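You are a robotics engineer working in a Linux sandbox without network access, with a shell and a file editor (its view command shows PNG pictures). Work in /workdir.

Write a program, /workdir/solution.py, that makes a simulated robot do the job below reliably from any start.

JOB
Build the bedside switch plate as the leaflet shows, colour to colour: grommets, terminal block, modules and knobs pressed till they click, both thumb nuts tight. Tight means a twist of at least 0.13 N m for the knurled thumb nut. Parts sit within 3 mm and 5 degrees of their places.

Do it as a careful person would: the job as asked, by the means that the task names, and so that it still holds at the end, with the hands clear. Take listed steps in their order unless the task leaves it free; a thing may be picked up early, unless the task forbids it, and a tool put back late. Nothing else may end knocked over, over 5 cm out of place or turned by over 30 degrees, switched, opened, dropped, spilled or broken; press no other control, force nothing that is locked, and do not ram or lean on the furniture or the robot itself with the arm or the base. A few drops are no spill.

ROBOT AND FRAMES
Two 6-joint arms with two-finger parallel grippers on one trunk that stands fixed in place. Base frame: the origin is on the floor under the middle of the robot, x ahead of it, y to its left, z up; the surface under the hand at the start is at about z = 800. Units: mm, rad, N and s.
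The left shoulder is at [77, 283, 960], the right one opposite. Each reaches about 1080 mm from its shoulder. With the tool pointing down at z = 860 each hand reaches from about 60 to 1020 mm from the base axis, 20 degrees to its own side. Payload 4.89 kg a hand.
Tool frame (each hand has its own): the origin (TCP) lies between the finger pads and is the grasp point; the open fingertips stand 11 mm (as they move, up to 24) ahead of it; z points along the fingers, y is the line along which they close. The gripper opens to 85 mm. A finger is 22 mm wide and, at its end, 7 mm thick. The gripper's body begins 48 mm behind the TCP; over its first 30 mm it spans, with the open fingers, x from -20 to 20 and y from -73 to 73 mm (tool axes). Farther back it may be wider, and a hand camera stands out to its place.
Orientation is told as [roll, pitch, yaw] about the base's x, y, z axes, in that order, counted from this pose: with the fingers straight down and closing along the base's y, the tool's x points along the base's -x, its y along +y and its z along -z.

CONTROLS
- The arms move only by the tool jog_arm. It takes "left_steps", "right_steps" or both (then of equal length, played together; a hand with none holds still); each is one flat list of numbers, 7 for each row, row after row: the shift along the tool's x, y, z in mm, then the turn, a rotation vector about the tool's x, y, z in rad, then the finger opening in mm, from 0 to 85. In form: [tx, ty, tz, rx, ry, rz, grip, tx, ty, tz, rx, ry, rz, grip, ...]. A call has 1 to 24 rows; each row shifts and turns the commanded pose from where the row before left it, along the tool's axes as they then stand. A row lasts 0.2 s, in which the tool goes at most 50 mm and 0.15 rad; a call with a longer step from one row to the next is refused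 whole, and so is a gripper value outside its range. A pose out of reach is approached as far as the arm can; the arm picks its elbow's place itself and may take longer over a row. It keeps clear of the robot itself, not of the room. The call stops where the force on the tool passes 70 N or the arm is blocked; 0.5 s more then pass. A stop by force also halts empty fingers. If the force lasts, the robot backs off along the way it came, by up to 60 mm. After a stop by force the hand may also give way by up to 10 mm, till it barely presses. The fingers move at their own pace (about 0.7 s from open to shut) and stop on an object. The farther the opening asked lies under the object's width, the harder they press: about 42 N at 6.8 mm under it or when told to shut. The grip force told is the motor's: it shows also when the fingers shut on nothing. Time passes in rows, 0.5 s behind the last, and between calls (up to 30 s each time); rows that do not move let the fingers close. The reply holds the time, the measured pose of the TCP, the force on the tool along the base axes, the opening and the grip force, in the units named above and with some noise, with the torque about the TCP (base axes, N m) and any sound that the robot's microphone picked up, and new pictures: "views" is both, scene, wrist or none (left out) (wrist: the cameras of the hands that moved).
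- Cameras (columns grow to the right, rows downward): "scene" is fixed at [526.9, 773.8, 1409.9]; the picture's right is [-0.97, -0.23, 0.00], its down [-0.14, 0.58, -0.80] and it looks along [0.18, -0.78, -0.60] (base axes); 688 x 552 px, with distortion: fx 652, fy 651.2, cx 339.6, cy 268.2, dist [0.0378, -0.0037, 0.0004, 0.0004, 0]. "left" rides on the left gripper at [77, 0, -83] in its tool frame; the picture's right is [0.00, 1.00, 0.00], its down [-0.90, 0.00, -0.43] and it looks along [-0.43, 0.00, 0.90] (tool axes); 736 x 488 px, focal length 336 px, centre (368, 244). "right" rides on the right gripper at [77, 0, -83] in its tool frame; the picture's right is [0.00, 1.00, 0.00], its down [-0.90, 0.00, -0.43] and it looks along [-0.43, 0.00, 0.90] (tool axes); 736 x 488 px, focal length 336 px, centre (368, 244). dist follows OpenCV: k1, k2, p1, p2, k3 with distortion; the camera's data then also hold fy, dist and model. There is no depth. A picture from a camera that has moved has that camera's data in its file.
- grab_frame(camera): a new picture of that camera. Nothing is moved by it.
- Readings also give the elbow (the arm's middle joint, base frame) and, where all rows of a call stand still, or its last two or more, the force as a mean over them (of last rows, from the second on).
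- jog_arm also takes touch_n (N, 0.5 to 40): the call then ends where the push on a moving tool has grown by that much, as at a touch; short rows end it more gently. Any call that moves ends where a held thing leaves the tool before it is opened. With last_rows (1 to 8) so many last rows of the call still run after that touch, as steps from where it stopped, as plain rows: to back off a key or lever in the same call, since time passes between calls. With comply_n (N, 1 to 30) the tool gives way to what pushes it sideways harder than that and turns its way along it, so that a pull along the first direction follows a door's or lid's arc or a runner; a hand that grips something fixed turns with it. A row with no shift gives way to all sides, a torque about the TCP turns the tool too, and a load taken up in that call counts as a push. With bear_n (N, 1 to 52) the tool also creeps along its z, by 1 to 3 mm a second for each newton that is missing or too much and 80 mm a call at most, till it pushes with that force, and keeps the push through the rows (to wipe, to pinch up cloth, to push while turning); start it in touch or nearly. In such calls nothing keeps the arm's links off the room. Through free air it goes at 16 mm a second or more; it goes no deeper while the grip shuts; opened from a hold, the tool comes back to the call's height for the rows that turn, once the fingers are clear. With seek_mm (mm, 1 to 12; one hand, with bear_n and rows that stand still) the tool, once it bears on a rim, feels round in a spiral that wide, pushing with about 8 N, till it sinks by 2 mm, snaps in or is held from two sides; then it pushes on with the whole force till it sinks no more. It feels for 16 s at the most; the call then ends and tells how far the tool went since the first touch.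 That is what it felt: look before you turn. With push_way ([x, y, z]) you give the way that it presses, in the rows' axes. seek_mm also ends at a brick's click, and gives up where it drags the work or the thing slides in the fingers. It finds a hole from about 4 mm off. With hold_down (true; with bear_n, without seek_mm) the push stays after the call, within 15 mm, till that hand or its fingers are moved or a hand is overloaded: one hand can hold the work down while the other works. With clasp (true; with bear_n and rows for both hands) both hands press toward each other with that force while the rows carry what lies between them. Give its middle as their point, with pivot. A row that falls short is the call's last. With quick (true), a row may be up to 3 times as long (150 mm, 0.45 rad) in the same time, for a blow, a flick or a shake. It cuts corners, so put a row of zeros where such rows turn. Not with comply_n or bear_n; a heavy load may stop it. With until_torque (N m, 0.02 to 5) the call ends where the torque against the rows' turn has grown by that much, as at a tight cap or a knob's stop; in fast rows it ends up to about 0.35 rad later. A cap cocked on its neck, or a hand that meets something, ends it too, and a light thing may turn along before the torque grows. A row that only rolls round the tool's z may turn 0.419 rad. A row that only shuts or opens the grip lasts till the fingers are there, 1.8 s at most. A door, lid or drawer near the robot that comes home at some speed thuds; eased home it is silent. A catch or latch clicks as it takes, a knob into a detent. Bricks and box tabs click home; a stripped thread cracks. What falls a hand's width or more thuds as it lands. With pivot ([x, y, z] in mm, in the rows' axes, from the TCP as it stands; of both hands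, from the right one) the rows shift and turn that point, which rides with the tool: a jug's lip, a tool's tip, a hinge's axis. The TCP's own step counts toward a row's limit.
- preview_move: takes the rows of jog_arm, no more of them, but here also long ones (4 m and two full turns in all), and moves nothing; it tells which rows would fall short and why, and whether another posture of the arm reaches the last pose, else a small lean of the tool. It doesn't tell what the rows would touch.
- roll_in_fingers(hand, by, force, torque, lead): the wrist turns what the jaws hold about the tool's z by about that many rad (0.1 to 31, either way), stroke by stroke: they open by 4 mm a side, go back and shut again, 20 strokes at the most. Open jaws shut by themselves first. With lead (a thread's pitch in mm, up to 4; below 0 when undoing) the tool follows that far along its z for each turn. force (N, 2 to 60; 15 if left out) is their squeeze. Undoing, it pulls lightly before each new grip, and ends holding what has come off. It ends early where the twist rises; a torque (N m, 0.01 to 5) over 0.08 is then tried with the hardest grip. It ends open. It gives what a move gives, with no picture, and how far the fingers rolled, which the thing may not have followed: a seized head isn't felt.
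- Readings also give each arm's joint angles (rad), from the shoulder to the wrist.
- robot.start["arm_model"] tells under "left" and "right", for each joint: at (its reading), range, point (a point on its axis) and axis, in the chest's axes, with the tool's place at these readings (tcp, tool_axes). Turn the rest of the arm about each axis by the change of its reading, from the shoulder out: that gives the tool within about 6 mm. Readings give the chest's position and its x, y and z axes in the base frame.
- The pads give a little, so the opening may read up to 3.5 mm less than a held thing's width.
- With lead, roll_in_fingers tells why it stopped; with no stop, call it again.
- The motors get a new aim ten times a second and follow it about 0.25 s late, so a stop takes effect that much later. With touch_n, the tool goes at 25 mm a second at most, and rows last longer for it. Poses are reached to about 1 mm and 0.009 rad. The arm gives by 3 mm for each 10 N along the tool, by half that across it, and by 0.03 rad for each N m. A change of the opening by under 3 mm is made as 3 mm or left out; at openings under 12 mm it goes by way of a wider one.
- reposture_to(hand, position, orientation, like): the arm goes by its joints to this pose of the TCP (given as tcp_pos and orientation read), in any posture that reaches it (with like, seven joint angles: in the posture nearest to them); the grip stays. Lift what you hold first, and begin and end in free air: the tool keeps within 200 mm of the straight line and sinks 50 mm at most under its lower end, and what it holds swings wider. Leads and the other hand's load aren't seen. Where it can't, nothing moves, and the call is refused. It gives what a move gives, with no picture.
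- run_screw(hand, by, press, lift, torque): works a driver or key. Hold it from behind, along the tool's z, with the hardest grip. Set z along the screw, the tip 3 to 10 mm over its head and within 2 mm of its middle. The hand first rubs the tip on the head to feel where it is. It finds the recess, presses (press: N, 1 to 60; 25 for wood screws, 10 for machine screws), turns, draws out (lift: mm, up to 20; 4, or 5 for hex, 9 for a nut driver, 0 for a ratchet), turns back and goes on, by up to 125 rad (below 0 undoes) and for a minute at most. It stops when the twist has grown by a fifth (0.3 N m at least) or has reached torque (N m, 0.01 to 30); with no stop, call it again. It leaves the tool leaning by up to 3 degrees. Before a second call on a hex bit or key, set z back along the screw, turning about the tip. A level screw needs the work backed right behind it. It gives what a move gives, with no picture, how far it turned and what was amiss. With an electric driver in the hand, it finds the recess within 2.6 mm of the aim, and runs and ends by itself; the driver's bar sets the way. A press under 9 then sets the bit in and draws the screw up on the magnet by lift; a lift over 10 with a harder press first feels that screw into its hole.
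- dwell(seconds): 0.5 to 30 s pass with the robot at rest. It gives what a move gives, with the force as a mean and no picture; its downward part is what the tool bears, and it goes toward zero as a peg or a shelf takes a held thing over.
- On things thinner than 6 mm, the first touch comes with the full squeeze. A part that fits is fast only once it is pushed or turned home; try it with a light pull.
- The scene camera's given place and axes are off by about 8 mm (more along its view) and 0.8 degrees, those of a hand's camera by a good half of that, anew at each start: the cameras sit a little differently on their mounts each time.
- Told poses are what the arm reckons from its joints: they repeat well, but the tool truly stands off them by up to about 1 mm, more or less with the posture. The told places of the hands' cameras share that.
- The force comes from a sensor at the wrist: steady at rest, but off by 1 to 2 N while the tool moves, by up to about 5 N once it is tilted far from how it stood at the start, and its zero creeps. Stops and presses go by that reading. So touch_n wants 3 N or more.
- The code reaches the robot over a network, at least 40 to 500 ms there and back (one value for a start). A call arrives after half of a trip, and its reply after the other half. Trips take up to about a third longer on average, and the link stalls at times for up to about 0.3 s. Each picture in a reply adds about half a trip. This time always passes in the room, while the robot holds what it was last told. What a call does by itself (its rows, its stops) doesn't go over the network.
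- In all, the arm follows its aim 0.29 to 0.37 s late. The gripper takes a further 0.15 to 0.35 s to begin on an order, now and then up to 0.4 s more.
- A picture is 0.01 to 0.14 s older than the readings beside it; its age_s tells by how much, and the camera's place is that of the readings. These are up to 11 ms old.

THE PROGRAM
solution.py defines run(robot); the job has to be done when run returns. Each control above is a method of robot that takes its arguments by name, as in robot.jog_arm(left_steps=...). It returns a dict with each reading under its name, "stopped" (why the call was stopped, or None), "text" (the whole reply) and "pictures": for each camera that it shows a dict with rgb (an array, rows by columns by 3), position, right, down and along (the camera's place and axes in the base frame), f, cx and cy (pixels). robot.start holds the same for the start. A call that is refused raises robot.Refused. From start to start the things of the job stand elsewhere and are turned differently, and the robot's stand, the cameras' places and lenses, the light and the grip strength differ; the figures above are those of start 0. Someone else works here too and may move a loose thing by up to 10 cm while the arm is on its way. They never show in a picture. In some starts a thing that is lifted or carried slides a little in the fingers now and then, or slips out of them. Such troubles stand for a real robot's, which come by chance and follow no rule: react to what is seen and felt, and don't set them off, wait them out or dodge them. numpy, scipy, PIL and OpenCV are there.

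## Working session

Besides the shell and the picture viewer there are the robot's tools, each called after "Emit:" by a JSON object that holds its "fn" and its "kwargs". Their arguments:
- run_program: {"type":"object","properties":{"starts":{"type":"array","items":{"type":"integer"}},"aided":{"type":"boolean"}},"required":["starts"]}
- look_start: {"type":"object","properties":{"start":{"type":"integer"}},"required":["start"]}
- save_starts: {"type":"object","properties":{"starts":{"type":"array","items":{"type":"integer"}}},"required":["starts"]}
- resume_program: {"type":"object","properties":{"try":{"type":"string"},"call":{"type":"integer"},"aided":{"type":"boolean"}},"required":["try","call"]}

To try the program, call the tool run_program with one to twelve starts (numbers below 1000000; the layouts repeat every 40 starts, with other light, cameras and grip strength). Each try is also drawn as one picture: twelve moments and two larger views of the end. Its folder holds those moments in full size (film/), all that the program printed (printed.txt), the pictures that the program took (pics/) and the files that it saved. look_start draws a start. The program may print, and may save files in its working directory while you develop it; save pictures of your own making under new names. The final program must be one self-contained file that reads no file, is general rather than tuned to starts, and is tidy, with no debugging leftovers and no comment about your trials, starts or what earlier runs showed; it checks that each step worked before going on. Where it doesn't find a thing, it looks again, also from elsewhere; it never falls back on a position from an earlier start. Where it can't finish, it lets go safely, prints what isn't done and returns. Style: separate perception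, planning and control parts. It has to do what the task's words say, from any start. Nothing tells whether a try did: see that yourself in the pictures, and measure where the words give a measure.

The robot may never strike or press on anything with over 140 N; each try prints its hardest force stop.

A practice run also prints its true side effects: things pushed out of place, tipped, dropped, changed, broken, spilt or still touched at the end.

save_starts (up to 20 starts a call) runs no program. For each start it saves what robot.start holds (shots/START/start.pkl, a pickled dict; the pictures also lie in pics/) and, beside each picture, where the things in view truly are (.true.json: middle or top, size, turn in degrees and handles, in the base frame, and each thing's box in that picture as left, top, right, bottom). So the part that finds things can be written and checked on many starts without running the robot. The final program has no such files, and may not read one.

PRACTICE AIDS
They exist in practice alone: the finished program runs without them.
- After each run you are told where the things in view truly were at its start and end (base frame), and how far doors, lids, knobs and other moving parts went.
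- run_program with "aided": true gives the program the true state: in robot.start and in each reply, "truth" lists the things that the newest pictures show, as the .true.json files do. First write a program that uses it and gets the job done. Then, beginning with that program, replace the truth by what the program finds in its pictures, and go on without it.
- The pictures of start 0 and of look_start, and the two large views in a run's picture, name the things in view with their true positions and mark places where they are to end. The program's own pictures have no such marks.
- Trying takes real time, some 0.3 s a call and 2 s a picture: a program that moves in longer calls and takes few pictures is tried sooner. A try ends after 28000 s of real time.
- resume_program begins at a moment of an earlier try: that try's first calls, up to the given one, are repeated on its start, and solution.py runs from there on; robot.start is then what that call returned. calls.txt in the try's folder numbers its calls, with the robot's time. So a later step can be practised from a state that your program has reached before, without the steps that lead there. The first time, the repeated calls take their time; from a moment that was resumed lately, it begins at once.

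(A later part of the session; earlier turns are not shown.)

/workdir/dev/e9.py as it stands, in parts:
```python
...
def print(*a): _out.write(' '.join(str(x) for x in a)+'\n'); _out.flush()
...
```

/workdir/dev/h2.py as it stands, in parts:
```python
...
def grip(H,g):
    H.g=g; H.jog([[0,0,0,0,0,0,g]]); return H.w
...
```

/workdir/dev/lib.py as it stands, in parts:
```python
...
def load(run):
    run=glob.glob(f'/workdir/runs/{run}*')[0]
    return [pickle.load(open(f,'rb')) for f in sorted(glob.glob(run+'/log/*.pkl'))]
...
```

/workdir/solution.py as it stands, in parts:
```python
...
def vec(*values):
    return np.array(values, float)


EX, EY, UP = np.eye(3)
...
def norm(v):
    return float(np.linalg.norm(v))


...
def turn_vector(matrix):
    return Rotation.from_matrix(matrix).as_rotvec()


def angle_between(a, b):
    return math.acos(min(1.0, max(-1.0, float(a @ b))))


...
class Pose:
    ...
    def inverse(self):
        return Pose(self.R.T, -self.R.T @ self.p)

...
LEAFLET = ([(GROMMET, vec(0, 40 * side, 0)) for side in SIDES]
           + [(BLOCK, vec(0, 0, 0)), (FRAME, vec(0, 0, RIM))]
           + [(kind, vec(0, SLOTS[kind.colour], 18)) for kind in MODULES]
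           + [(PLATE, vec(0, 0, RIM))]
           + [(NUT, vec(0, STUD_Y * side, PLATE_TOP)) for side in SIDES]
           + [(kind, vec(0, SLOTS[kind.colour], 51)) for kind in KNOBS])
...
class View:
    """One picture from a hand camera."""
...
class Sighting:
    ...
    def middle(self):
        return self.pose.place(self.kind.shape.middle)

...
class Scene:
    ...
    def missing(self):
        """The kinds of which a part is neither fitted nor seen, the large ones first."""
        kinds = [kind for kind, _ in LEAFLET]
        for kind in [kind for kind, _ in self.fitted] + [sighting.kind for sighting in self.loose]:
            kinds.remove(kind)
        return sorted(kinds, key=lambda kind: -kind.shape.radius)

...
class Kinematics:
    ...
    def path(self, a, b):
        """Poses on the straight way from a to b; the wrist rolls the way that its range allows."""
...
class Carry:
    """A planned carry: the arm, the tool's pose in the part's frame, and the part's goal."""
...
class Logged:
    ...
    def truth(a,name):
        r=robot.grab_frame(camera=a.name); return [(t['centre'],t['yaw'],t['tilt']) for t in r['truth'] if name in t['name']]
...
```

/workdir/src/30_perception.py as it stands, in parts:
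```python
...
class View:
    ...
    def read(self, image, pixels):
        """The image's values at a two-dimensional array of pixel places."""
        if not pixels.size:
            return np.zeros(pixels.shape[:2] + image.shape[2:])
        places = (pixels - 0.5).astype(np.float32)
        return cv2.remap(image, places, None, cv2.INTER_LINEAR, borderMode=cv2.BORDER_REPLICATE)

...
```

```bash
cd /workdir; cat src/50_control.py; cat src/60_job.py
```

```text
# ======================================================================================
# Control
# ======================================================================================

class Trouble(Exception):
    """Something did not go as planned."""


class Arm:
    """Moves one arm and its gripper, and keeps their readings."""

    def __init__(self, robot, name):
        self.robot, self.name = robot, name
        self.mount, self.box = Mount(), None
        self.bias, self.clicks, self.held_width = np.zeros(3), 0, None
        self.note(robot.start)
        self.bias = robot.start["pictures"][name]["position"] - self.tool.place(CAMERA.p)
        self.note(robot.start)
        self.aim, self.opening = self.tool, min(85.0, self.width)

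    def note(self, reply):
        axes = Rotation.from_euler("xyz", reply[self.name + "_orientation"]).as_matrix() @ TOOL_DOWN
        self.tool = Pose(axes, reply[self.name + "_tcp_pos"] + self.bias)
        self.width = reply[self.name + "_gripper_width"]
        self.clicks += "snap" in str(reply.get("heard")) or "click" in str(reply.get("heard"))
        return reply

    def play(self, rows, **options):
        """Plays rows, each a pose in the frame of the one before. Returns why they were stopped, if so."""
        steps = [float(value) for row in rows for value in (*row.p, *turn_vector(row.R), self.opening)]
        stopped = self.note(self.robot.jog_arm(**{self.name + "_steps": steps}, **options))["stopped"]
        self.aim = functools.reduce(Pose.__matmul__, rows, self.aim)
        if stopped or options or norm(self.aim.p - self.tool.p) > 2.5 or self.aim.angle_to(self.tool) > 0.02:
            self.aim = self.tool
        if self.held_width and (self.width < self.held_width - 4 or "left the tool" in str(stopped)):
            self.held_width = None
            raise Trouble("the part slipped from the fingers")
        if stopped and not options:
            raise Trouble("the hand met something")
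        return stopped

    def follow(self, poses, step=45, **options):
        """Leads the tool through the poses, step mm a row at most. Returns whether it was stopped."""
        poses = list(poses)
        while poses:
            rows, last = [], self.aim
            while poses and len(rows) < 24:
                while len(poses) > 1 and step > 40 and self.rows_between(last, poses[1], step) == 1:
                    poses.pop(0)
                count = self.rows_between(last, poses[0], step)
                pose = last.toward(poses[0], 1 / count) if count > 1 else poses.pop(0)
                rows.append(last.inverse() @ pose)
                last = pose
            if self.play(rows, **options):
                return True
        return False

    @staticmethod
    def rows_between(a, b, step):
        return max(1, math.ceil(max(norm(b.p - a.p) / step, a.angle_to(b) / 0.14)))

    def settle(self, pose):
        """Goes to a pose near by, and corrects till the readings agree with it."""
        for _ in range(5):
            self.follow([pose], 15)
            if norm((pose.p - self.tool.p) * (1, 1, 0.3)) < 0.45 and pose.angle_to(self.tool) < 0.008:
                break
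            self.aim = self.tool
        self.aim = pose

    def feel(self, pose, step=2.5, force=4.5):
        """Goes slowly toward a pose. Returns whether it touched something first."""
        return self.follow([pose], step, touch_n=force)

    def bear(self, force, shift=np.zeros(3), **options):
        """Presses straight down for a moment, or all through a level shift."""
        count = max(7, math.ceil(norm(shift) / 5))
        self.play([Pose(None, shift @ self.tool.R / count)] * count,
                  bear_n=force, push_way=[float(value) for value in -self.tool.R[2]], **options)

    def set_fingers(self, opening):
        self.opening, self.held_width = float(np.clip(opening, 0, 85)), None
        self.play([Pose()])

    def take(self, width):
        """Shuts the fingers on something of this width. Returns whether they hold it."""
        self.set_fingers(width - 8)
        if -4 < self.width - width < 2.5:
            self.held_width = self.width
        return bool(self.held_width)

    def screw(self, angle, torque):
        """Turns a nut between the fingers down its thread. Returns whether it reached the torque."""
        reply = self.note(self.robot.roll_in_fingers(hand=self.name, by=angle, force=15, torque=torque, lead=1.0))
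        self.aim, self.opening = self.tool, self.width
        return "torque" in str(reply["stopped"])

    def look(self):
        picture = self.robot.grab_frame(camera=self.name)["pictures"][self.name]
        return View(picture, self.mount, self.width)


# ======================================================================================
# The job
# ======================================================================================

PRESS, HARD_PRESS = 32, 45      # N, to make a part click
NUT_TORQUE = 0.2                # N m
ATTEMPTS = 16                   # carries and other tries for one part


class Job:
    def __init__(self, robot):
        chest = vec(*robot.start["chest position"])
        self.kinematics = {name: Kinematics(robot.start["arm_model"][name], chest) for name in ("left", "right")}
        self.arms = {name: Arm(robot, name) for name in self.kinematics}
        self.arm = self.arms["left"]
        self.refusal = robot.Refused
        self.scene = self.planner = self.carry = self.clue = None

    # ---- Moving and looking

    def travel(self, goal):
        """Takes the hand, and more gently what it holds, over everything to a pose."""
        arm = self.arm
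        load = self.carry.grip.local(self.carry.kind.corners) if arm.held_width else np.zeros((0, 3))
        if self.planner:
            arm.follow(self.planner.route(arm.name, arm.aim, goal, arm.opening, load), 25 if arm.held_width else 45)
        else:
            raised = Pose(arm.aim.R, (*arm.aim.p[:2], goal.p[2]))
            arm.follow(self.kinematics[arm.name].path(raised, goal))
        if norm(arm.tool.p - goal.p) > 8:
            raise Trouble("the hand fell short of its goal")

    def park(self):
        self.travel(self.kinematics[self.arm.name].park)

    def use(self, name):
        """Makes this arm the working one; the other waits in its park."""
        if name != self.arm.name:
            self.park()
            self.arm = self.arms[name]
        if self.arm.box:
            self.scene.box = self.arm.box

    def arm_for(self, place):
        """The working arm, unless the place is well on the other's side."""
        side = self.kinematics[self.arm.name].side
        return self.arm.name if place[1] * side > -40 else next(name for name in self.arms if name != self.arm.name)

    def look_at(self, target, distance, count, **manner):
        views = []
        for tool in self.planner.viewpoints(self.arm.name, self.arm.tool, target, distance, count, **manner):
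            self.arm.opening = 85
            self.travel(tool)
            views.append(self.arm.look())
        return views

    # ---- Getting to know the work place

    def find_box(self):
        found = []
        for name, y in (("left", 190), ("right", -190), ("left", 330), ("right", -330)):
            self.use(name)
            for x in (640, 800):
                self.travel(Pose(tool_axes(-UP, -np.sign(y) * math.pi / 2), (x, y, 1130)))
                found.append(spot_box(self.arm.look()))
            share, box = max(found, key=lambda pair: pair[0])
            if share > 0.4:
                return box
        raise Trouble("the back box was not found")

    def calibrate_camera(self):
        views = []
        for distance in (215, 250):
            views += self.look_at(self.scene.box.place(UP * 30), distance, 5, slant=0.75, apart=1.4)
            share, box = calibrate(self.arm.mount, views, self.scene.box)
            if share > 0.45:
                self.scene.box = self.scene.board = self.arm.box = box
                return
        raise Trouble("the back box was not made out from close by")

    def sweep(self, name, rows):
        """Pictures from above of one arm's half of the table, at these distances from the box."""
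        self.use(name)
        side, views = self.kinematics[name].side, []
        columns = np.linspace(self.scene.box.p[1] + 50 * side, self.scene.box.p[1] + 340 * side - 30, 3)
        for y, order in zip(columns, (1, -1, 1)):
            for x in rows[::order]:
                target = vec(self.scene.box.p[0] + x, y, self.scene.box.p[2] + BOARD + 55)
                views += self.look_at(target, 240, 1, slant=0.25)
        return views

    def prepare(self):
        for self.arm in (self.arms["right"], self.arms["left"]):
            self.park()
        self.scene = Scene(self.find_box())
        self.planner = Planner(self.scene, self.kinematics)
        views = []
        for name in self.arms:
            self.use(name)
            self.calibrate_camera()
            views += self.sweep(name, (-90, 60))
        self.scene.board = fit(WORK_BOARD, self.scene.box, belief((2, 2, 0.2), (0.001, 0.001, 0.005)), views, self.scene.solids())
        self.scene.update(views)

    # ---- Finding parts

    def searches(self):
        """Ever wider looks round for what is missing, the first where it was last known to be."""
        if self.clue is not None:
            self.use(self.arm_for(self.clue))
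            target = vec(*self.clue[:2], self.scene.fixed().top(self.clue[None])[0] + 30)
            for distance in (210, 300):
                yield self.look_at(target, distance, 3, slant=0.5, apart=0.9)
        for rows in ((-70, 80), (-290, -170)):
            for name in sorted(self.arms, key=lambda name: name != self.arm.name):
                yield self.sweep(name, rows)

    def inspect(self, sighting):
        """Looks at a part from close by. Returns what it then proves to be, or None if it is gone."""
        kind = sighting.kind
        for _ in range(3):
            self.clue = place = sighting.middle
            views = self.look_at(place + UP * 15, 220 if kind.long else 165, 2)
            self.scene.update(views, doubted=sighting)
            sighting = self.scene.nearest(kind, place)
            if sighting and kind.hole and norm(sighting.middle - place) < 25 and abs(sighting.pose.z[2]) < 0.9:
                views += self.look_at(place + UP * 10, 165, 1, slant=0.95, axis=sighting.pose.z)
                self.scene.update(views, doubted=sighting)
                sighting = self.scene.nearest(kind, place)
            if not sighting or norm(sighting.middle - place) > 140:
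                return None
            if norm(sighting.middle - place) < 25:
                return sighting
        return None

    def locate(self, kind, seat):
        """Finds a part of this kind and looks at it closely."""
        searches = self.searches()
        for _ in range(12):
            sighting = self.scene.nearest(kind, self.scene.box.place(seat) if self.clue is None else self.clue)
            if sighting:
                carry = self.planner.plan(sighting, seat, self.arm.name)
                self.use(carry.arm if carry else self.arm_for(sighting.middle))
                sighting = self.inspect(sighting)
                if sighting:
                    return sighting
            else:
                views = next(searches, None)
                if views is None:
                    break
                self.scene.update(views)
        raise Trouble(f"the {kind.name} was not found")

    # ---- Handling parts

    def pick_up(self, carry):
        self.use(carry.arm)
        arm, sighting, shape = self.arm, carry.sighting, carry.kind.shape
        arm.opening = carry.opening
        self.travel((sighting.pose @ carry.grip).shifted(carry.away * HOVER))
        pose, share = track(shape, sighting.pose, belief((0.7, 0.7, 0.15), (0.002, 0.002, 0.02)),
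                            belief((8, 8, 0.3), (0.004, 0.004, 0.2)), [arm.look()], self.scene.fixed())
        if share < 0.17 or norm(pose.place(shape.middle) - sighting.middle) > 4:
            raise Trouble("the part is no longer where it was")
        sighting.pose = pose
        tool = pose @ carry.grip
        if arm.feel(tool.shifted(carry.away * 1.5), 5, 6):
            raise Trouble("a finger came down on something")
        arm.settle(tool)
        if not arm.take(carry.width):
            arm.set_fingers(carry.opening)
            raise Trouble("the fingers missed the part")
        grip = pose.inverse() @ arm.tool
        across = carry.grip.R[:, 1]
        carry.grip = Pose(carry.grip.R, grip.p + across * (across @ (carry.grip.p - grip.p)))
        self.carry = carry
        self.scene.loose.remove(sighting)
        if arm.feel(tool.shifted(carry.away * 12), 4, 12):
            self.let_go(carry.opening)
            raise Trouble("the part is stuck")

    def let_go(self, opening):
        """Opens the fingers and lifts them clear."""
        arm = self.arm
        arm.set_fingers(opening)
        tip = arm.tool.place(UP * tip_length(opening))
        over_box = BACK_BOX.solids.at(self.scene.box).grown(20).top(tip[None])[0] > 0
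        rise = max(25, self.scene.box.p[2] + (OVER_BOX if over_box else OVER_PARTS) - tip[2])
        arm.follow([arm.aim.shifted(UP * rise)], 20)

    def put_down(self, carry):
        arm, tool = self.arm, carry.goal @ carry.grip
        self.travel(tool.shifted(UP * 45))
        if arm.feel(tool.shifted(UP * 9), 5):
            raise Trouble("the clearing is taken")
        arm.feel(tool.shifted(-UP * 8), 2, 4)
        pose = self.scene.settled(carry.kind, arm.tool @ carry.grip.inverse())
        self.let_go(carry.width + 16)
        self.scene.loose.append(Sighting(carry.kind, pose, 1, 1, 1))
        self.clue = pose.p

    def set_aside(self):
        """Puts the held part down in a clearing, on whichever face is the easiest."""
        arm, carry = self.arm, self.carry
        carry.sighting = Sighting(carry.kind, arm.tool @ carry.grip.inverse())
        carry.face = carry.kind.nearest_face(carry.sighting.pose.R[2])
        for carry.goal in (goal for goals in self.planner.layings(carry) for goal in itertools.islice(goals, 1)):
            try:
                return self.put_down(carry)
            except Trouble:
                if not arm.held_width:
                    raise
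        arm.feel(arm.tool.shifted(-UP * 200), 4)
        return self.let_go(carry.width + 8)

    def slide(self, sighting):
        """Draws a part that the fingers cannot take to a handier place, with a fingertip on its top."""
        plan = self.planner.slide(sighting, self.arm.name)
        if not plan:
            raise Trouble(f"the {sighting.kind.name} is out of reach")
        name, tool, shift = plan
        self.use(name)
        self.arm.opening = 0
        self.travel(tool.shifted(UP * 15))
        if self.arm.feel(tool.shifted(-UP * 9)):
            self.arm.bear(6)
            self.arm.bear(6, shift)
            sighting.pose = sighting.pose.shifted(0.8 * shift)
        self.let_go(0)

    # ---- Fitting parts

    def line_up(self, carry, place, height):
        """Sees how the held part lies to the box, and brings it over its place. Returns that place."""
        arm, shape = self.arm, carry.kind.shape
        view = arm.look()
        axes = view.tool.R
        part, _ = track(shape, view.tool @ carry.grip.inverse(), belief((0.5, 0.2, 0.3), (0.003, 0.01, 0.003), axes),
                        belief((3, 0.3, 3), (0.005, 0.2, 0.005), axes), [view], self.scene.fixed())
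        carry.grip = part.inverse() @ view.tool
        goal = self.scene.box_in([view], shape.solids.at(part).grown(1)) @ place
        if not self.planner.seats(carry, goal, -3):
            raise Trouble("the part has shifted too far in the fingers")
        arm.settle(goal.shifted(UP * height) @ carry.grip)
        return goal

    def press_in(self, carry, goal):
        """Lowers the held part into its place. Returns whether it went in."""
        arm, kind = self.arm, carry.kind
        clicks = arm.clicks

        def entered():
            return (arm.tool @ carry.grip.inverse()).p[2] - goal.p[2] < kind.rest + 2.3

        def done():
            return arm.clicks > clicks if kind.clicks else entered()

        force = PRESS if kind.clicks else 8
        arm.feel(goal.shifted(-UP * 4) @ carry.grip)
        if entered():
            arm.bear(force)
        if not done():
            arm.bear(force, seek_mm=4)
        if not done() and entered():
            arm.bear(HARD_PRESS)
        return done()

    def insert(self, carry):
        """Brings the held part to its place and lets go. Returns whether it clicked there."""
        arm, kind = self.arm, carry.kind
        place, goal = self.scene.box.inverse() @ carry.goal, carry.goal
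        high, low = OVER_BOX - place.p[2], kind.entry + 5
        self.travel(goal.shifted(UP * high) @ carry.grip)
        goal = self.line_up(carry, place, high)
        for _ in range(3):
            before = arm.clicks
            if arm.feel(goal.shifted(UP * low) @ carry.grip, 5, 12 if _ else 6) and _:
                break
            goal = self.line_up(carry, place, low)
            if self.press_in(carry, goal):
                break
        else:
            if (arm.tool @ carry.grip.inverse()).p[2] - goal.p[2] > kind.rest + 3:
                arm.feel(goal.shifted(UP * high) @ carry.grip, 5, 12)
                raise Trouble("the part did not go in")
        self.let_go(carry.width + 8)
        return kind.clicks and arm.clicks > before

    def see_seated(self, kind, seat):
        """The pose in the box's frame of a part that is in or just over its place, or None."""
        shape, scene = kind.shape, self.scene
        top = scene.box.place(seat + UP * (shape.high[2] + kind.rest + 3))
        self.use(self.arm_for(top))
        views = self.look_at(top, 200 if kind.long else 160, 2)
        box = scene.box_in(views, shape.solids.at(scene.box @ Pose(None, seat)).grown(2))
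        found = []
        for height in np.arange(0, kind.entry + 1, 3):
            pose = fit(shape, box @ Pose(None, seat + UP * height), belief((1, 1, 2), (0.03, 0.03, 0.02)), views, scene.fixed())
            found.append((support(shape, pose, views, scene.fixed()), pose))
        share, pose = max(found, key=lambda pair: pair[0])
        pose = box.inverse() @ pose
        return pose if share > 0.25 and norm((pose.p - seat)[:2]) < 2.8 and pose.z[2] > 0.97 else None

    def press_from_above(self, kind, pose):
        """Presses on a part with the shut fingertips. Returns whether it clicked."""
        name, tool = self.planner.approach(self.scene.box.place(pose.place(UP * kind.shape.high[2])), 0, self.arm.name)
        if not name:
            return False
        self.use(name)
        arm = self.arm
        arm.opening, clicks = 0, arm.clicks
        self.travel(tool.shifted(UP * 15))
        if arm.feel(tool.shifted(-UP * (kind.entry + 4))):
            arm.bear(HARD_PRESS if kind.clicks else 10)
        self.let_go(0)
        return arm.clicks > clicks

    def tighten(self, seat, height):
        """Runs down a nut that sits so high over its seat. Returns whether it became tight."""
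        name, tool = self.planner.approach(self.scene.box.place(seat + UP * NUT.sunk), 29, self.arm.name)
        if not name:
            raise Trouble("the nut is out of reach")
        if name != self.arm.name:
            self.use(name)
            name, tool = self.planner.approach(self.scene.box.place(seat + UP * NUT.sunk), 29, name)
        arm = self.arm
        arm.opening = 30
        self.travel(tool.shifted(UP * 15))
        if arm.feel(tool.shifted(UP * max(height, 0))):
            raise Trouble("a finger came down on the nut")
        tight = False
        for _ in range(4):
            arm.settle(Pose(tool.R, (*tool.p[:2], max(arm.tool.p[2], tool.p[2]))))
            tight = arm.screw(31, NUT_TORQUE)
            if tight:
                break
            arm.follow(self.kinematics[name].path(arm.tool, Pose(tool.R, arm.tool.p)))
        self.let_go(30)
        return tight

    def secure(self, kind, seat):
        """Checks a part that was let go over its place, and makes it fast. Returns whether it is."""
        fast = not kind.clicks and kind is not NUT
        for _ in range(3):
            pose = self.see_seated(kind, seat)
            if pose is None:
                return False
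            height = pose.p[2] - seat[2]
            if fast and height < 2 and pose.z[2] > 0.997:
                return True
            if kind is NUT:
                fast = self.tighten(seat, height)
            elif self.press_from_above(kind, pose):
                return True
            else:
                fast = True
        self.scene.loose.append(Sighting(kind, self.scene.box @ pose, 1, 1, 1))
        return False

    def recover(self):
        """After a trouble: gets the hand empty and clear, and notes where to look."""
        arm = self.arm
        self.clue = self.clue if self.carry is None else arm.tool.place(UP * 20)
        try:
            if arm.held_width:
                self.set_aside()
            else:
                self.let_go(min(arm.opening, 85))
        except (Trouble, self.refusal):
            self.clue = arm.tool.place(UP * 20)

    def fit_part(self, kind, seat):
        """One step of the leaflet. Returns whether it is done."""
        self.clue, over_place = None, False
        for _ in range(ATTEMPTS):
            self.carry = None
            try:
                if over_place and self.secure(kind, seat):
                    return True
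                over_place = False
                sighting = self.locate(kind, seat)
                carry = self.planner.plan(sighting, seat, self.arm.name)
                if not carry:
                    self.slide(sighting)
                    continue
                self.pick_up(carry)
                if not carry.final:
                    self.put_down(carry)
                elif self.insert(carry):
                    return True
                else:
                    self.clue, over_place = self.scene.box.place(seat), True
            except (Trouble, self.refusal):
                if self.carry and not self.arm.held_width:
                    over_place = norm((self.arm.tool.p - self.scene.box.place(seat))[:2]) < 30
                self.recover()
        return False

    def run(self):
        try:
            self.prepare()
            for kind, seat in LEAFLET:
                if not self.fit_part(kind, seat):
                    break
                self.scene.fitted.append((kind, seat))
            self.park()
        except (Trouble, self.refusal) as trouble:
            print("Stopped:", trouble)
        left = [kind.name for kind, _ in LEAFLET[len(self.scene.fitted) if self.scene else 0:]]
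        print("Not done: " + ", ".join(left) if left else "The switch plate is built.")


def run(robot):
    Job(robot).run()
```

```bash
cd /workdir; cat dev/lib.py dev/log.py dev/mont.py dev/t8.py dev/t13.py dev/layouts.py; ls runs; ls start0 start0/pics; cat /tmp/run13.sh
```

```text
import glob,pickle,json,time,sys,os
for _f in sorted(glob.glob('/workdir/src/*.py')): exec(compile(open(_f).read(),_f,'exec'))
np.set_printoptions(suppress=True,linewidth=200,precision=2)
cv2.setNumThreads(1)
def load(run):
    run=glob.glob(f'/workdir/runs/{run}*')[0]
    return [pickle.load(open(f,'rb')) for f in sorted(glob.glob(run+'/log/*.pkl'))]
def tool_of(r,h): return Pose(Rotation.from_euler('xyz',r[h+'_orientation']).as_matrix()@TOOL_DOWN,r[h+'_tcp_pos'])
def views_of(L,h,mount):
    out=[];last=None
    for i,(n,k,r) in enumerate(L):
        if h+'_tcp_pos' in r: last=r
        p=(r.get('pictures') or {}).get(h)
        if p is not None:
            v=View(p,mount,last[h+'_gripper_width']); v.i=i; v.truth=r.get('truth'); out.append(v)
    return out
def overlay(view,items,others=None,sc=3,pad=15,crop=True):
    pts=[]
    for shape,pose in items:
        t=Trace(view,shape,pose,others or Solids())
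        if len(t.points): pts.append((t.pixels,t.support()))
    if not pts: return np.zeros((10,10,3),np.uint8)
    P=np.vstack([p for p,_ in pts]); S=np.hstack([s for _,s in pts])
    a=np.maximum(P.min(0)-pad,0).astype(int); b=np.minimum(P.max(0)+pad,view.size).astype(int)
    if not crop: a=np.array([0,0]); b=view.size.astype(int)
    if sc>20: sc=sc/max(b-a)
    im=cv2.resize(view.rgb[a[1]:b[1],a[0]:b[0],::-1].copy(),None,fx=sc,fy=sc,interpolation=cv2.INTER_CUBIC)
    for p,s in zip(P,S): cv2.circle(im,tuple(np.round(((p-a)*sc-0.5)*16).astype(int)),14,(0,255,0) if s>.5 else (255,0,255),-1,cv2.LINE_AA,4)
    return im
def sheet(ims,cols,out='/workdir/pics/m.png',labels=None):
    h=max(i.shape[0] for i in ims); w=max(i.shape[1] for i in ims)
    ims=[np.pad(i,((0,h-i.shape[0]),(0,w-i.shape[1]),(0,0))) for i in ims]
    for i,l in zip(ims,labels or []): cv2.putText(i,l,(2,11),0,0.4,(0,255,255),1)
    while len(ims)%cols: ims.append(np.zeros_like(ims[0]))
    cv2.imwrite(out,np.vstack([np.hstack(ims[i:i+cols]) for i in range(0,len(ims),cols)]))
def truths(L):
    T={}
    for n,k,r in L:
        for t in r.get('truth') or []: T[(t['name'],tuple(np.round(np.array(t.get('centre',[0,0,0]))/8)))]=t
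    return list(T.values())
def calib(V,m,g):
    res=[]
    for dz in (-9,0,9):
        p=g; m.error=Pose(None,(0,0,dz))
        for se in (22,6): p=fit(BACK_BOX,g,belief((10,10,1),(.003,.003,.02)),V,Solids(),reaches=(4,4,3,2),search=se,mount=m,start=p)
        res.append((support(BACK_BOX,p,V,Solids()),p,m.error))
    sc,p,m.error=max(res,key=lambda r:r[0])
    P=p.place([(x,y,BOARD) for x in range(-115,135,8) for y in range(-345,345,8)]); m.cast=np.zeros(2)
    m.cast=np.median(np.vstack([v.read(v.shades(),v.project(P[v.shows(P,BACK_BOX.solids.grown(12).at(p))])[None])[0] for v in V]),0)[1:]
    return p
def cmap(v):
    C={'red':(0,0,255),'blue':(255,0,0),'green':(0,255,0),'brass':(0,200,255),'black':(255,0,255),'white':(255,255,255)}
    return np.clip(v.rgb[...,::-1]*.25+sum(v.colours[k][...,None]/255.*np.array(c) for k,c in C.items()),0,255).astype(np.uint8)
NAMES={'grommet':'grommet','terminal block':'terminal','grid frame':'grid frame','faceplate':'faceplate','thumb nut':'thumb nut','rocker switch':'rocker','red dimmer':'red dimmer module','blue dimmer':'blue dimmer module','charger':'charger','red knob':'red dimmer knob','blue knob':'blue dimmer knob'}
def versus(si,T):
    l=[t for t in T if NAMES[si.kind.name] in t['name']]
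    tilt=math.degrees(angle_between(si.pose.z,UP))
    s='%-14s sc %.2f e %.2f f %.2f tilt %3.0f'%(si.kind.name,si.score,si.edges,si.fill,tilt)
    if not l: return s+' no truth'
    t=min(l,key=lambda t:norm(vec(*t['centre'])-si.middle)); d=si.middle-t['centre']
    bad=norm(d)>3.5 or abs(tilt-t['tilt'])>8
    return s+' (%3.0f) d %s %s'%(t['tilt'],d.round(1),'BAD' if bad else '')
class Logged:
    def __init__(s,robot):
        s._r=robot; s.start=robot.start; s.Refused=robot.Refused; s._n=0; os.makedirs('log',exist_ok=True); s._save('start',{},robot.start); s.last=robot.start; s.time=robot.start.get('time',0)
    def _save(s,name,k,r):
        pickle.dump((name,k,r),open('log/%04d.pkl'%s._n,'wb')); s._n+=1
    def __getattr__(s,name):
        f=getattr(s._r,name)
        def g(**k):
            r=f(**k); s._save(name,k,r); s.last=r; s.time=r.get('time',s.time); return r
        return g
import sys,cv2,numpy as np
# usage: mont.py out cols scale [crop x0,y0,x1,y1|-] [rot] files...
out,cols,sc,crop,rot=sys.argv[1],int(sys.argv[2]),float(sys.argv[3]),sys.argv[4],int(sys.argv[5])
ims=[]
for f in sys.argv[6:]:
    im=cv2.imread(f)
    if crop!='-':
        a=list(map(int,crop.split(','))); im=im[a[1]:a[3],a[0]:a[2]]
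    if rot: im=im[::-1,::-1].copy()
    im=cv2.resize(im,None,fx=sc,fy=sc,interpolation=cv2.INTER_CUBIC if sc>1 else cv2.INTER_AREA)
    cv2.putText(im,f.split('/')[-1][:-4],(3,12),0,0.45,(0,255,255),1)
    ims.append(im)
h=max(i.shape[0] for i in ims); w=max(i.shape[1] for i in ims)
ims=[np.pad(i,((0,h-i.shape[0]),(0,w-i.shape[1]),(0,0))) for i in ims]
while len(ims)%cols: ims.append(np.zeros_like(ims[0]))
cv2.imwrite(out,np.vstack([np.hstack(ims[i:i+cols]) for i in range(0,len(ims),cols)]))
exec(open('/workdir/dev/lib.py').read())
for s in (6,11,17,29):
    L=load(f'015_start{s}'); T=truths(L)
    B=[t for t in T if 'back box' in t['name']][0]; g=Pose(None,[*B['centre'][:2],833]); W=[]
    for h in ('left','right'):
        m=Mount(); A=views_of(L,h,m); V=A[3:7] if h=='left' else A[1:5]; p=calib(V,m,g)
        W+=(A[1:3]+A[7:]) if h=='left' else A[5:]
    sc=Scene(p); t0=time.time(); sc.update(W); print(s,'%.1fs'%(time.time()-t0),'missing',[k.name for k in sc.missing()])
    for si in sc.loose:
        t=min([t for t in T if NAMES[si.kind.name] in t['name']],key=lambda t:norm(vec(*t['centre'])-si.middle))
        if si.kind in MODULES or si.kind in (NUT,FRAME): print('   ',versus(si,T),'yaw',t['yaw'],'zhead %.0f'%math.degrees(math.atan2(si.pose.z[1],si.pose.z[0])),si.pose.R[2])
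exec(open('/workdir/dev/lib.py').read()); exec(open('/workdir/dev/layouts.py').read())
st=pickle.load(open('/workdir/shots/0/start.pkl','rb'))
K={h:Kinematics(st['arm_model'][h],vec(*st['chest position'])) for h in ('left','right')}
for s in map(int,sys.argv[1:]):
    rng=np.random.default_rng(s)
    sc=layout(s,rng); pl=Planner(sc,K); arm='left'; out=[]; t0=time.time(); tm=0
    for kind,seat in LEAFLET:
        si=[x for x in sc.loose if x.kind is kind][0]; o=kind.name.split()[0][:3]+kind.name.split()[-1][0]+':'
        for i in range(7):
            t1=time.time(); c=pl.plan(si,seat,arm); tm=max(tm,time.time()-t1)
            if c is None:
                sl=pl.slide(si,arm)
                if sl is None: o+='FAIL'; break
                o+='S%s(%.0f,%.0f) '%(sl[0][0],*sl[2][:2]); si.pose=si.pose.shifted(sl[2]*.8); continue
            arm=c.arm; a,b=si.pose@c.grip,c.goal@c.grip
            o+='%s%.0f/%.0f%s '%(arm[0].upper(),math.degrees(angle_between(a.z,-UP)),math.degrees(angle_between(b.z,-UP)),'t' if c.opening-c.width<10 else '')
            si.pose=c.goal
            if c.final: break
        sc.loose.remove(si); sc.fitted.append((kind,seat)); out.append(o)
    print(s,sc.box.p[:2],'%.0fs max %.1f'%(time.time()-t0,tm),''.join(out).replace('0/0',''),flush=True)
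def layout(s,rng):
    th={}
    for c in ['scene','left','right']:
        for t in json.load(open(f'/workdir/shots/{s}/pics/000_{c}.true.json'))['things']:
            th[(t['name'],tuple(t.get('centre',t.get('top',[]))))]=t
    T=list(th.values()); b=None
    for w,d in (('grid frame',(20,-225)),('press ram',(-225,320)),('gun switch',(0,610)),('chuck',(-87,-420)),('back box',(0,0))):
        for t in T:
            if w in t['name']: b=vec(t['centre'][0]+d[0],t['centre'][1]+d[1],833)
    sc=Scene(Pose(None,b))
    for kind in dict.fromkeys(k for k,_ in LEAFLET):
        for t in T:
            if NAMES[kind.name] not in t['name']: continue
            yaw=math.radians(t['yaw']); tilt=t['tilt']
            if tilt<30: R=turn(UP*(yaw+math.pi/2))
            elif tilt>150: R=turn(EX*math.pi)
            else: R=turn(UP*(yaw-math.pi/2))@turn(EX*math.pi/2)
            c=vec(*t['centre']); p=sc.settled(kind,Pose(R,c-R@kind.shape.middle))
            p=p.shifted(UP*max(0,(sc.fixed().top(p.place(kind.corners))-p.place(kind.corners)[:,2]).max()))
            sc.loose.append(Sighting(kind,p,1,1,1))
    return sc
002_start1
004_start0
005_start0
006_start0
007_start0
008_start0
009_start0
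010_start0
011_start0
012_start0
013_start2
014_start2
015_start11
015_start17
015_start29
015_start6
016_start0
016_start29
016_start6
017_start24
017_start4
start0:
pics

start0/pics:
000_left.json
000_left.png
000_right.json
000_right.png
000_scene.json
000_scene.png
cd /workdir; (timeout 560 python3 dev/t13.py $(seq 0 2 38) > /tmp/a.txt 2>&1 &) ; timeout 560 python3 dev/t13.py $(seq 1 2 39) > /tmp/b.txt 2>&1; while pgrep -f dev/t13.py >/dev/null; do sleep 1; done; sort -n /tmp/a.txt /tmp/b.txt | sed 's/gro.:L //g; s/ter.:L //; s/gri.:L //'
```

View /workdir/start0/pics/000_scene.png

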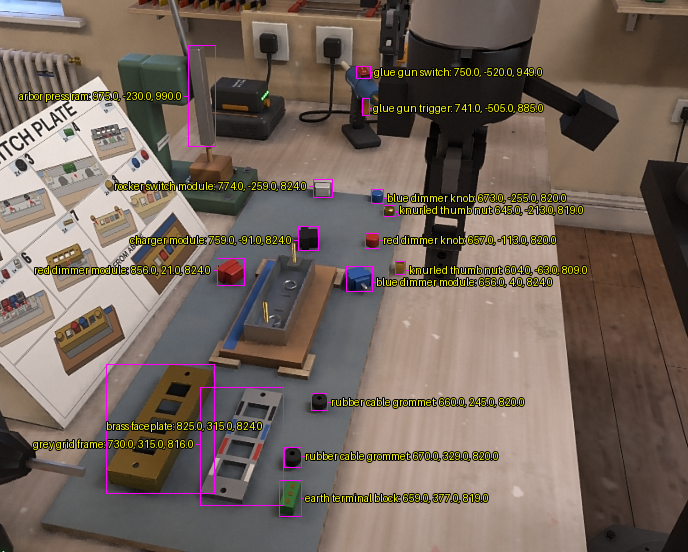

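```bash
cd /workdir; python3 - <<'E'
exec(open('/workdir/dev/lib.py').read())
L=load('016_start0')
print(L[0][2].keys())
for n,k,r in L[1:4]:
    print(n,list(k.keys()),list(r.keys()))
for n,k,r in L:
    if r.get('truth'):
        for t in r['truth']: print(t)
        break
print(L[2][2]['text'][:1500])
E
ls runs/016_start0; cat runs/016_start0/calls.txt | head -20; cat runs/016_start0/printed.txt | head
```

```text
dict_keys(['stopped', 'text', 'time', 'left_tcp_pos', 'left_orientation', 'left_wrist_force', 'left_torque', 'left_gripper_width', 'left_grasp_force', 'left_joint angles', 'left_elbow', 'right_tcp_pos', 'right_orientation', 'right_wrist_force', 'right_torque', 'right_gripper_width', 'right_grasp_force', 'right_joint angles', 'right_elbow', 'chest position', 'chest axes', 'truth', 'pictures', 'arm_model'])
jog_arm ['left_steps'] ['stopped', 'text', 'time', 'left_tcp_pos', 'left_orientation', 'left_wrist_force', 'left_torque', 'left_gripper_width', 'left_grasp_force', 'left_joint angles', 'left_elbow', 'right_tcp_pos', 'right_orientation', 'right_wrist_force', 'right_torque', 'right_gripper_width', 'right_grasp_force', 'right_joint angles', 'right_elbow', "left joints allow a turn about the tool's z of", 'chest position', 'chest axes', 'truth', 'pictures']
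grab_frame ['camera'] ['stopped', 'text', 'taken', 'truth', 'pictures']
jog_arm ['left_steps'] ['stopped', 'text', 'time', 'left_tcp_pos', 'left_orientation', 'left_wrist_force', 'left_torque', 'left_gripper_width', 'left_grasp_force', 'left_joint angles', 'left_elbow', 'right_tcp_pos', 'right_orientation', 'right_wrist_force', 'right_torque', 'right_gripper_width', 'right_grasp_force', 'right_joint angles', 'right_elbow', "left joints allow a turn about the tool's z of", 'chest position', 'chest axes', 'truth', 'pictures']
{'name': 'grey grid frame', 'centre': [730.0, 315.0, 816.0], 'size': [150.0, 46.0, 8.0], 'yaw': -90.0, 'tilt': 0, 'foot_top_z': [812.0, 820.0]}
{'name': 'brass faceplate', 'centre': [825.0, 315.0, 824.0], 'size': [160.0, 56.0, 24.0], 'yaw': -90.0, 'tilt': 0, 'foot_top_z': [812.0, 836.0]}
{'name': 'rubber cable grommet', 'centre': [660.0, 245.0, 820.0], 'size': [19.0, 19.0, 16.0], 'yaw': -90.0, 'tilt': 0, 'foot_top_z': [812.0, 828.0]}
{'name': 'rubber cable grommet', 'centre': [670.0, 329.0, 820.0], 'size': [19.0, 19.0, 16.0], 'yaw': -89.0, 'tilt': 0, 'foot_top_z': [812.0, 828.0]}
{'name': 'earth terminal block', 'centre': [659.0, 377.0, 819.0], 'size': [30.0, 14.0, 15.0], 'yaw': -91.0, 'tilt': 0, 'foot_top_z': [812.0, 827.0]}
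{'name': 'rocker switch module', 'centre': [774.0, -259.0, 824.0], 'size': [24.0, 34.0, 32.0], 'yaw': 103.0, 'tilt': 90, 'foot_top_z': [812.0, 836.0]}
{'name': 'red dimmer module', 'centre': [856.0, 21.0, 824.0], 'size': [24.0, 34.0, 44.0], 'yaw': 155.0, 'tilt': 90, 'foot_top_z': [812.0, 836.0]}
{'name': 'blue dimmer module', 'centre': [656.0, 4.0, 824.0], 'size': [24.0, 34.0, 44.0], 'yaw': -54.0, 'tilt': 90, 'foot_top_z': [812.0, 836.0]}
{'name': 'charger module', 'centre': [759.0, -91.0, 824.0], 'size': [24.0, 34.0, 32.0], 'yaw': -164.0, 'tilt': 90, 'foot_top_z': [812.0, 836.0]}
{'name': 'knurled thumb nut', 'centre': [604.0, -63.0, 809.0], 'size': [19.0, 19.0, 14.0], 'yaw': 90.0, 'tilt': 90, 'foot_top_z': [798.0, 820.0]}
{'name': 'red dimmer knob', 'centre': [657.0, -113.0, 820.0], 'size': [22.0, 22.0, 16.0], 'yaw': 7.0, 'tilt': 0, 'foot_top_z': [812.0, 828.0]}
{'name': 'knurled thumb nut', 'centre': [645.0, -213.0, 819.0], 'size': [19.0, 19.0, 14.0], 'yaw': -135.0, 'tilt': 0, 'foot_top_z': [812.0, 826.0]}
{'name': 'blue dimmer knob', 'centre': [673.0, -255.0, 820.0], 'size': [22.0, 22.0, 16.0], 'yaw': -131.0, 'tilt': 0, 'foot_top_z': [812.0, 828.0]}
{'name': 'glue gun switch', 'centre': [750.0, -520.0, 949.0], 'handles': [[754.0, -528.0, 955.0]], 'moves': 'turns', 'axis': [0.87, 0.5, 0.0], 'pivot': [750.0, -520.0, 946.0], 'now': -8.0, 'shut_open': [-8.0, 8.0]}
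{'name': 'glue gun trigger', 'centre': [741.0, -505.0, 885.0], 'handles': [[737.0, -499.0, 885.0]], 'moves': 'slides', 'axis': [0.5, -0.87, 0.0], 'now': -0.0, 'shut_open': [0.0, 12.0]}
{'name': 'arbor press ram', 'centre': [975.0, -230.0, 990.0], 'moves': 'slides', 'axis': [0.0, 0.0, -1.0], 'now': -0.0, 'shut_open': [0.0, 40.0]}
taken
calls.txt
film
film.png
log
out.txt
pics
printed.txt
solution.py
1 2.7 s jog_arm
2 3.0 s grab_frame
3 6.0 s jog_arm
4 6.4 s grab_frame
5 9.2 s jog_arm
6 9.6 s grab_frame
7 13.9 s jog_arm
8 14.4 s grab_frame
9 20.4 s jog_arm
10 22.4 s jog_arm
11 22.9 s grab_frame
12 27.3 s jog_arm
13 27.7 s grab_frame
14 29.5 s jog_arm
15 32.1 s jog_arm
16 32.5 s grab_frame
17 35.1 s jog_arm
18 35.5 s grab_frame
19 40.9 s jog_arm
20 41.3 s grab_frame
```

```bash
cd /workdir; ls runs/016_start0/pics | head; cat > dev/footer.py <<'E'

# ---- dev footer
import os, pickle, time as _time, traceback, sys
np.set_printoptions(suppress=True, linewidth=200, precision=1)
cv2.setNumThreads(1)
NAMES={'grommet':'grommet','terminal block':'terminal','grid frame':'grid frame','faceplate':'faceplate','thumb nut':'thumb nut','rocker switch':'rocker','red dimmer':'red dimmer module','blue dimmer':'blue dimmer module','charger':'charger','red knob':'red dimmer knob','blue knob':'blue dimmer knob'}
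class D: out=None; depth=0; rob=None; truth={}; job=None; troubles=[]
def say(*a):
    D.out.write('%6.1f #%-4d'%(D.rob.time,D.rob._n-1)+'  '*D.depth+' '.join(map(str,a))+'\n'); D.out.flush()
def versus(si):
    l=[t for ts in D.truth.values() for t in ts if NAMES[si.kind.name] in t['name']]
    tilt=math.degrees(angle_between(si.pose.z,UP))
    s='%-14s %s sc %.2f e %.2f f %.2f tilt %3.0f'%(si.kind.name,si.middle.round(),si.score,si.edges,si.fill,tilt)
    if not l: return s
    t=min(l,key=lambda t:norm(vec(*t['centre'])-si.middle)); d=si.middle-t['centre']
    bad=norm(d)>3.5 or abs(tilt-t['tilt'])>8
    return s+' (%3.0f) d %s %s'%(t['tilt'],d.round(1),'BAD' if bad else '')
def brief(x):
    if isinstance(x,Sighting): return versus(x)
    if isinstance(x,Kind): return x.name
    if isinstance(x,Carry):
        t=x.sighting.pose@x.grip; s='Carry(%s %s lean %.0f w %.0f/%.0f'%(x.arm,x.kind.name,math.degrees(angle_between(t.z,-UP)),x.width,x.opening)
        if x.goal is not None: s+=' -> %s lean %.0f %s'%(x.goal.p.round(),math.degrees(angle_between((x.goal@x.grip).z,-UP)),'final' if x.final else '')
        return s+' grip %s)'%x.grip.p.round(1)
    if isinstance(x,Pose): return 'P%s r%s'%(x.p.round(1),np.degrees(turn_vector(x.R)).round(1))
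    if isinstance(x,(list,tuple)): return '[%d views]'%len(x) if x and isinstance(x[0],View) else '('+', '.join(map(brief,x))+')'
    if isinstance(x,(float,np.floating)): return '%.2f'%x
    if isinstance(x,(Shape,Solids,Mount,View)) or (isinstance(x,np.ndarray) and x.size>9): return '.'
    return str(x)
class Logged:
    def __init__(s,robot):
        s._r=robot; s.start=robot.start; s.Refused=robot.Refused; s._n=0; os.makedirs('log',exist_ok=True); s._save('start',{},robot.start); s.time=robot.start.get('time',0)
    def _save(s,name,k,r):
        q=dict(r); q['pictures']={c:{**p,'rgb':cv2.imencode('.png',np.asarray(p['rgb'],np.uint8),[cv2.IMWRITE_PNG_COMPRESSION,1])[1]} for c,p in (r.get('pictures') or {}).items()}
        pickle.dump((name,k,q),open('log/%04d.pkl'%s._n,'wb')); s._n+=1
        if r.get('pictures') and r.get('truth'):
            new={}
            for t in r['truth']:
                if 'tilt' in t: new.setdefault(t['name'],[]).append(t)
            for n,ts in new.items():
                if len(ts)==1 and ('grommet' in n or 'nut' in n): ts=ts+[t for t in D.truth.get(n,[]) if norm(vec(*t['centre'])-ts[0]['centre'])>3][:3]
                D.truth[n]=ts
    def __getattr__(s,name):
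        f=getattr(s._r,name)
        def g(**k):
            try: r=f(**k)
            except s.Refused as e: say('REFUSED',name,e); raise
            s._save(name,k,r); s.time=r.get('time',s.time)
            if name!='grab_frame':
                h=k.get('hand') or ('left' if 'left_steps' in k else 'right')
                o={a:(round(b,2) if isinstance(b,float) else b) for a,b in k.items() if 'steps' not in a and a not in('push_way','hand')}
                F=vec(*r[h+'_wrist_force'])
                say('.',h[0].upper(),len(k.get(h+'_steps',[]))//7 or name,o or '',r[h+'_tcp_pos'],'w',r[h+'_gripper_width'],'F %s'%F if norm(F)>2.5 else '',('HEARD %s'%r['heard']) if r.get('heard') else '',('| '+str(r['stopped'])[:150]) if r['stopped'] else '')
            return r
        return g
def traced(owner,name,after=None,enter=True):
    f=owner[name] if isinstance(owner,dict) else getattr(owner,name)
    def g(*a,**k):
        args=a if isinstance(owner,dict) else a[1:]
        if enter: say(name.upper(),*map(brief,args),*('%s=%s'%(x,brief(y)) for x,y in k.items()))
        D.depth+=1; t0=_time.process_time()
        try: r=f(*a,**k)
        except Trouble as e:
            D.depth-=1
            if not getattr(e,'said',0): e.said=1; say('TROUBLE in',name,':',e); D.troubles.append('%d:%s'%(len(D.job.scene.fitted) if D.job.scene else -1,e))
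            raise
        except BaseException: D.depth-=1; raise
        D.depth-=1
        if r is not None or not enter: say(name,'=>',brief(r),'' if enter else '(%.1fs)'%(_time.process_time()-t0))
        if after: after(r,*a,**k)
        return r
    if isinstance(owner,dict): owner[name]=g
    else: setattr(owner,name,g)
def after_update(r,scene,views,doubted=None):
    seen=D.__dict__.get('seen',set())
    for si in scene.loose:
        if id(si) not in seen and ('BAD' in versus(si) or len(views)>4 or (doubted and doubted.kind is si.kind)): say('   ',versus(si))
    D.seen={id(si) for si in scene.loose}; D.keep=list(scene.loose)
    if scene.missing(): say('    missing',[k.name for k in scene.missing()])
def snapshot(r,job,*a):
    kinds=[k for k,_ in LEAFLET]
    sc=job.scene
    pickle.dump(dict(box=(sc.box.R,sc.box.p),board=(sc.board.R,sc.board.p),fitted=len(sc.fitted),loose=[(kinds.index(s.kind),s.pose.R,s.pose.p) for s in sc.loose],
        mounts={n:(a.mount.error.R,a.mount.error.p,a.mount.cast,a.box and a.box.R,a.box and a.box.p) for n,a in job.arms.items()}),open('log/state%04d.pk'%(D.rob._n-1),'wb'))
def after_line(r,job,carry,*a): say('   grip',brief(carry.grip.inverse()),'mount-box',brief(job.scene.box))
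def after_cal(r,job): say('   mount',brief(job.arm.mount.error),job.arm.mount.cast.round(3).tolist(),'box',brief(job.arm.box),[t['centre'] for ts in D.truth.values() for t in ts if 'back box' in t['name']])
for _n in 'prepare find_box sweep inspect locate pick_up let_go put_down set_aside slide press_in insert see_seated press_from_above tighten secure recover fit_part'.split():
    if hasattr(Job,_n): traced(Job,_n)
traced(Job,'line_up',after_line); traced(Job,'calibrate_camera',after_cal)
traced(Scene,'update',lambda r,*a,**k:(after_update(r,*a,**k),snapshot(r,D.job)),enter=False); traced(Planner,'plan',enter=False)
for _n in ('spot_box','calibrate','track'): traced(globals(),_n,enter=False)
def run(robot):
    D.out=open('out.txt','w'); D.rob=Logged(robot); D.job=Job(D.rob)
    if os.path.exists('/workdir/dev/hook.py'): exec(open('/workdir/dev/hook.py').read(),globals())
    try: D.job.run()
    except Exception: say(traceback.format_exc()); print(traceback.format_exc()[-600:])
    say('END'); print('t %.0f calls %d'%(D.rob.time,D.rob._n),'; '.join(D.troubles)[:700])
E
cat > dev/build.sh <<'E'
cd /workdir; if [ "$1" = clean ]; then cat src/*.py > solution.py; else cat src/*.py dev/footer.py > solution.py; fi; python3 -c "import solution" && wc -l solution.py
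E
python3 - <<'E'
import re
s=open('/workdir/dev/lib.py').read()
s=s.replace("""    return [pickle.load(open(f,'rb')) for f in sorted(glob.glob(run+'/log/*.pkl'))]""","""    return [pickle.load(open(f,'rb')) for f in sorted(glob.glob(run+'/log/*.pkl'))]
def decoded(p): return p if p['rgb'].ndim==3 else {**p,'rgb':cv2.imdecode(p['rgb'],1)}""")
s=s.replace("v=View(p,mount,","v=View(decoded(p),mount,")
open('/workdir/dev/lib.py','w').write(s)
E
bash dev/build.sh
```

```text
000_left.json
000_left.png
000_right.json
000_right.png
000_scene.json
000_scene.png
002_left.json
002_left.png
005_left.json
005_left.png
1905 solution.py
```

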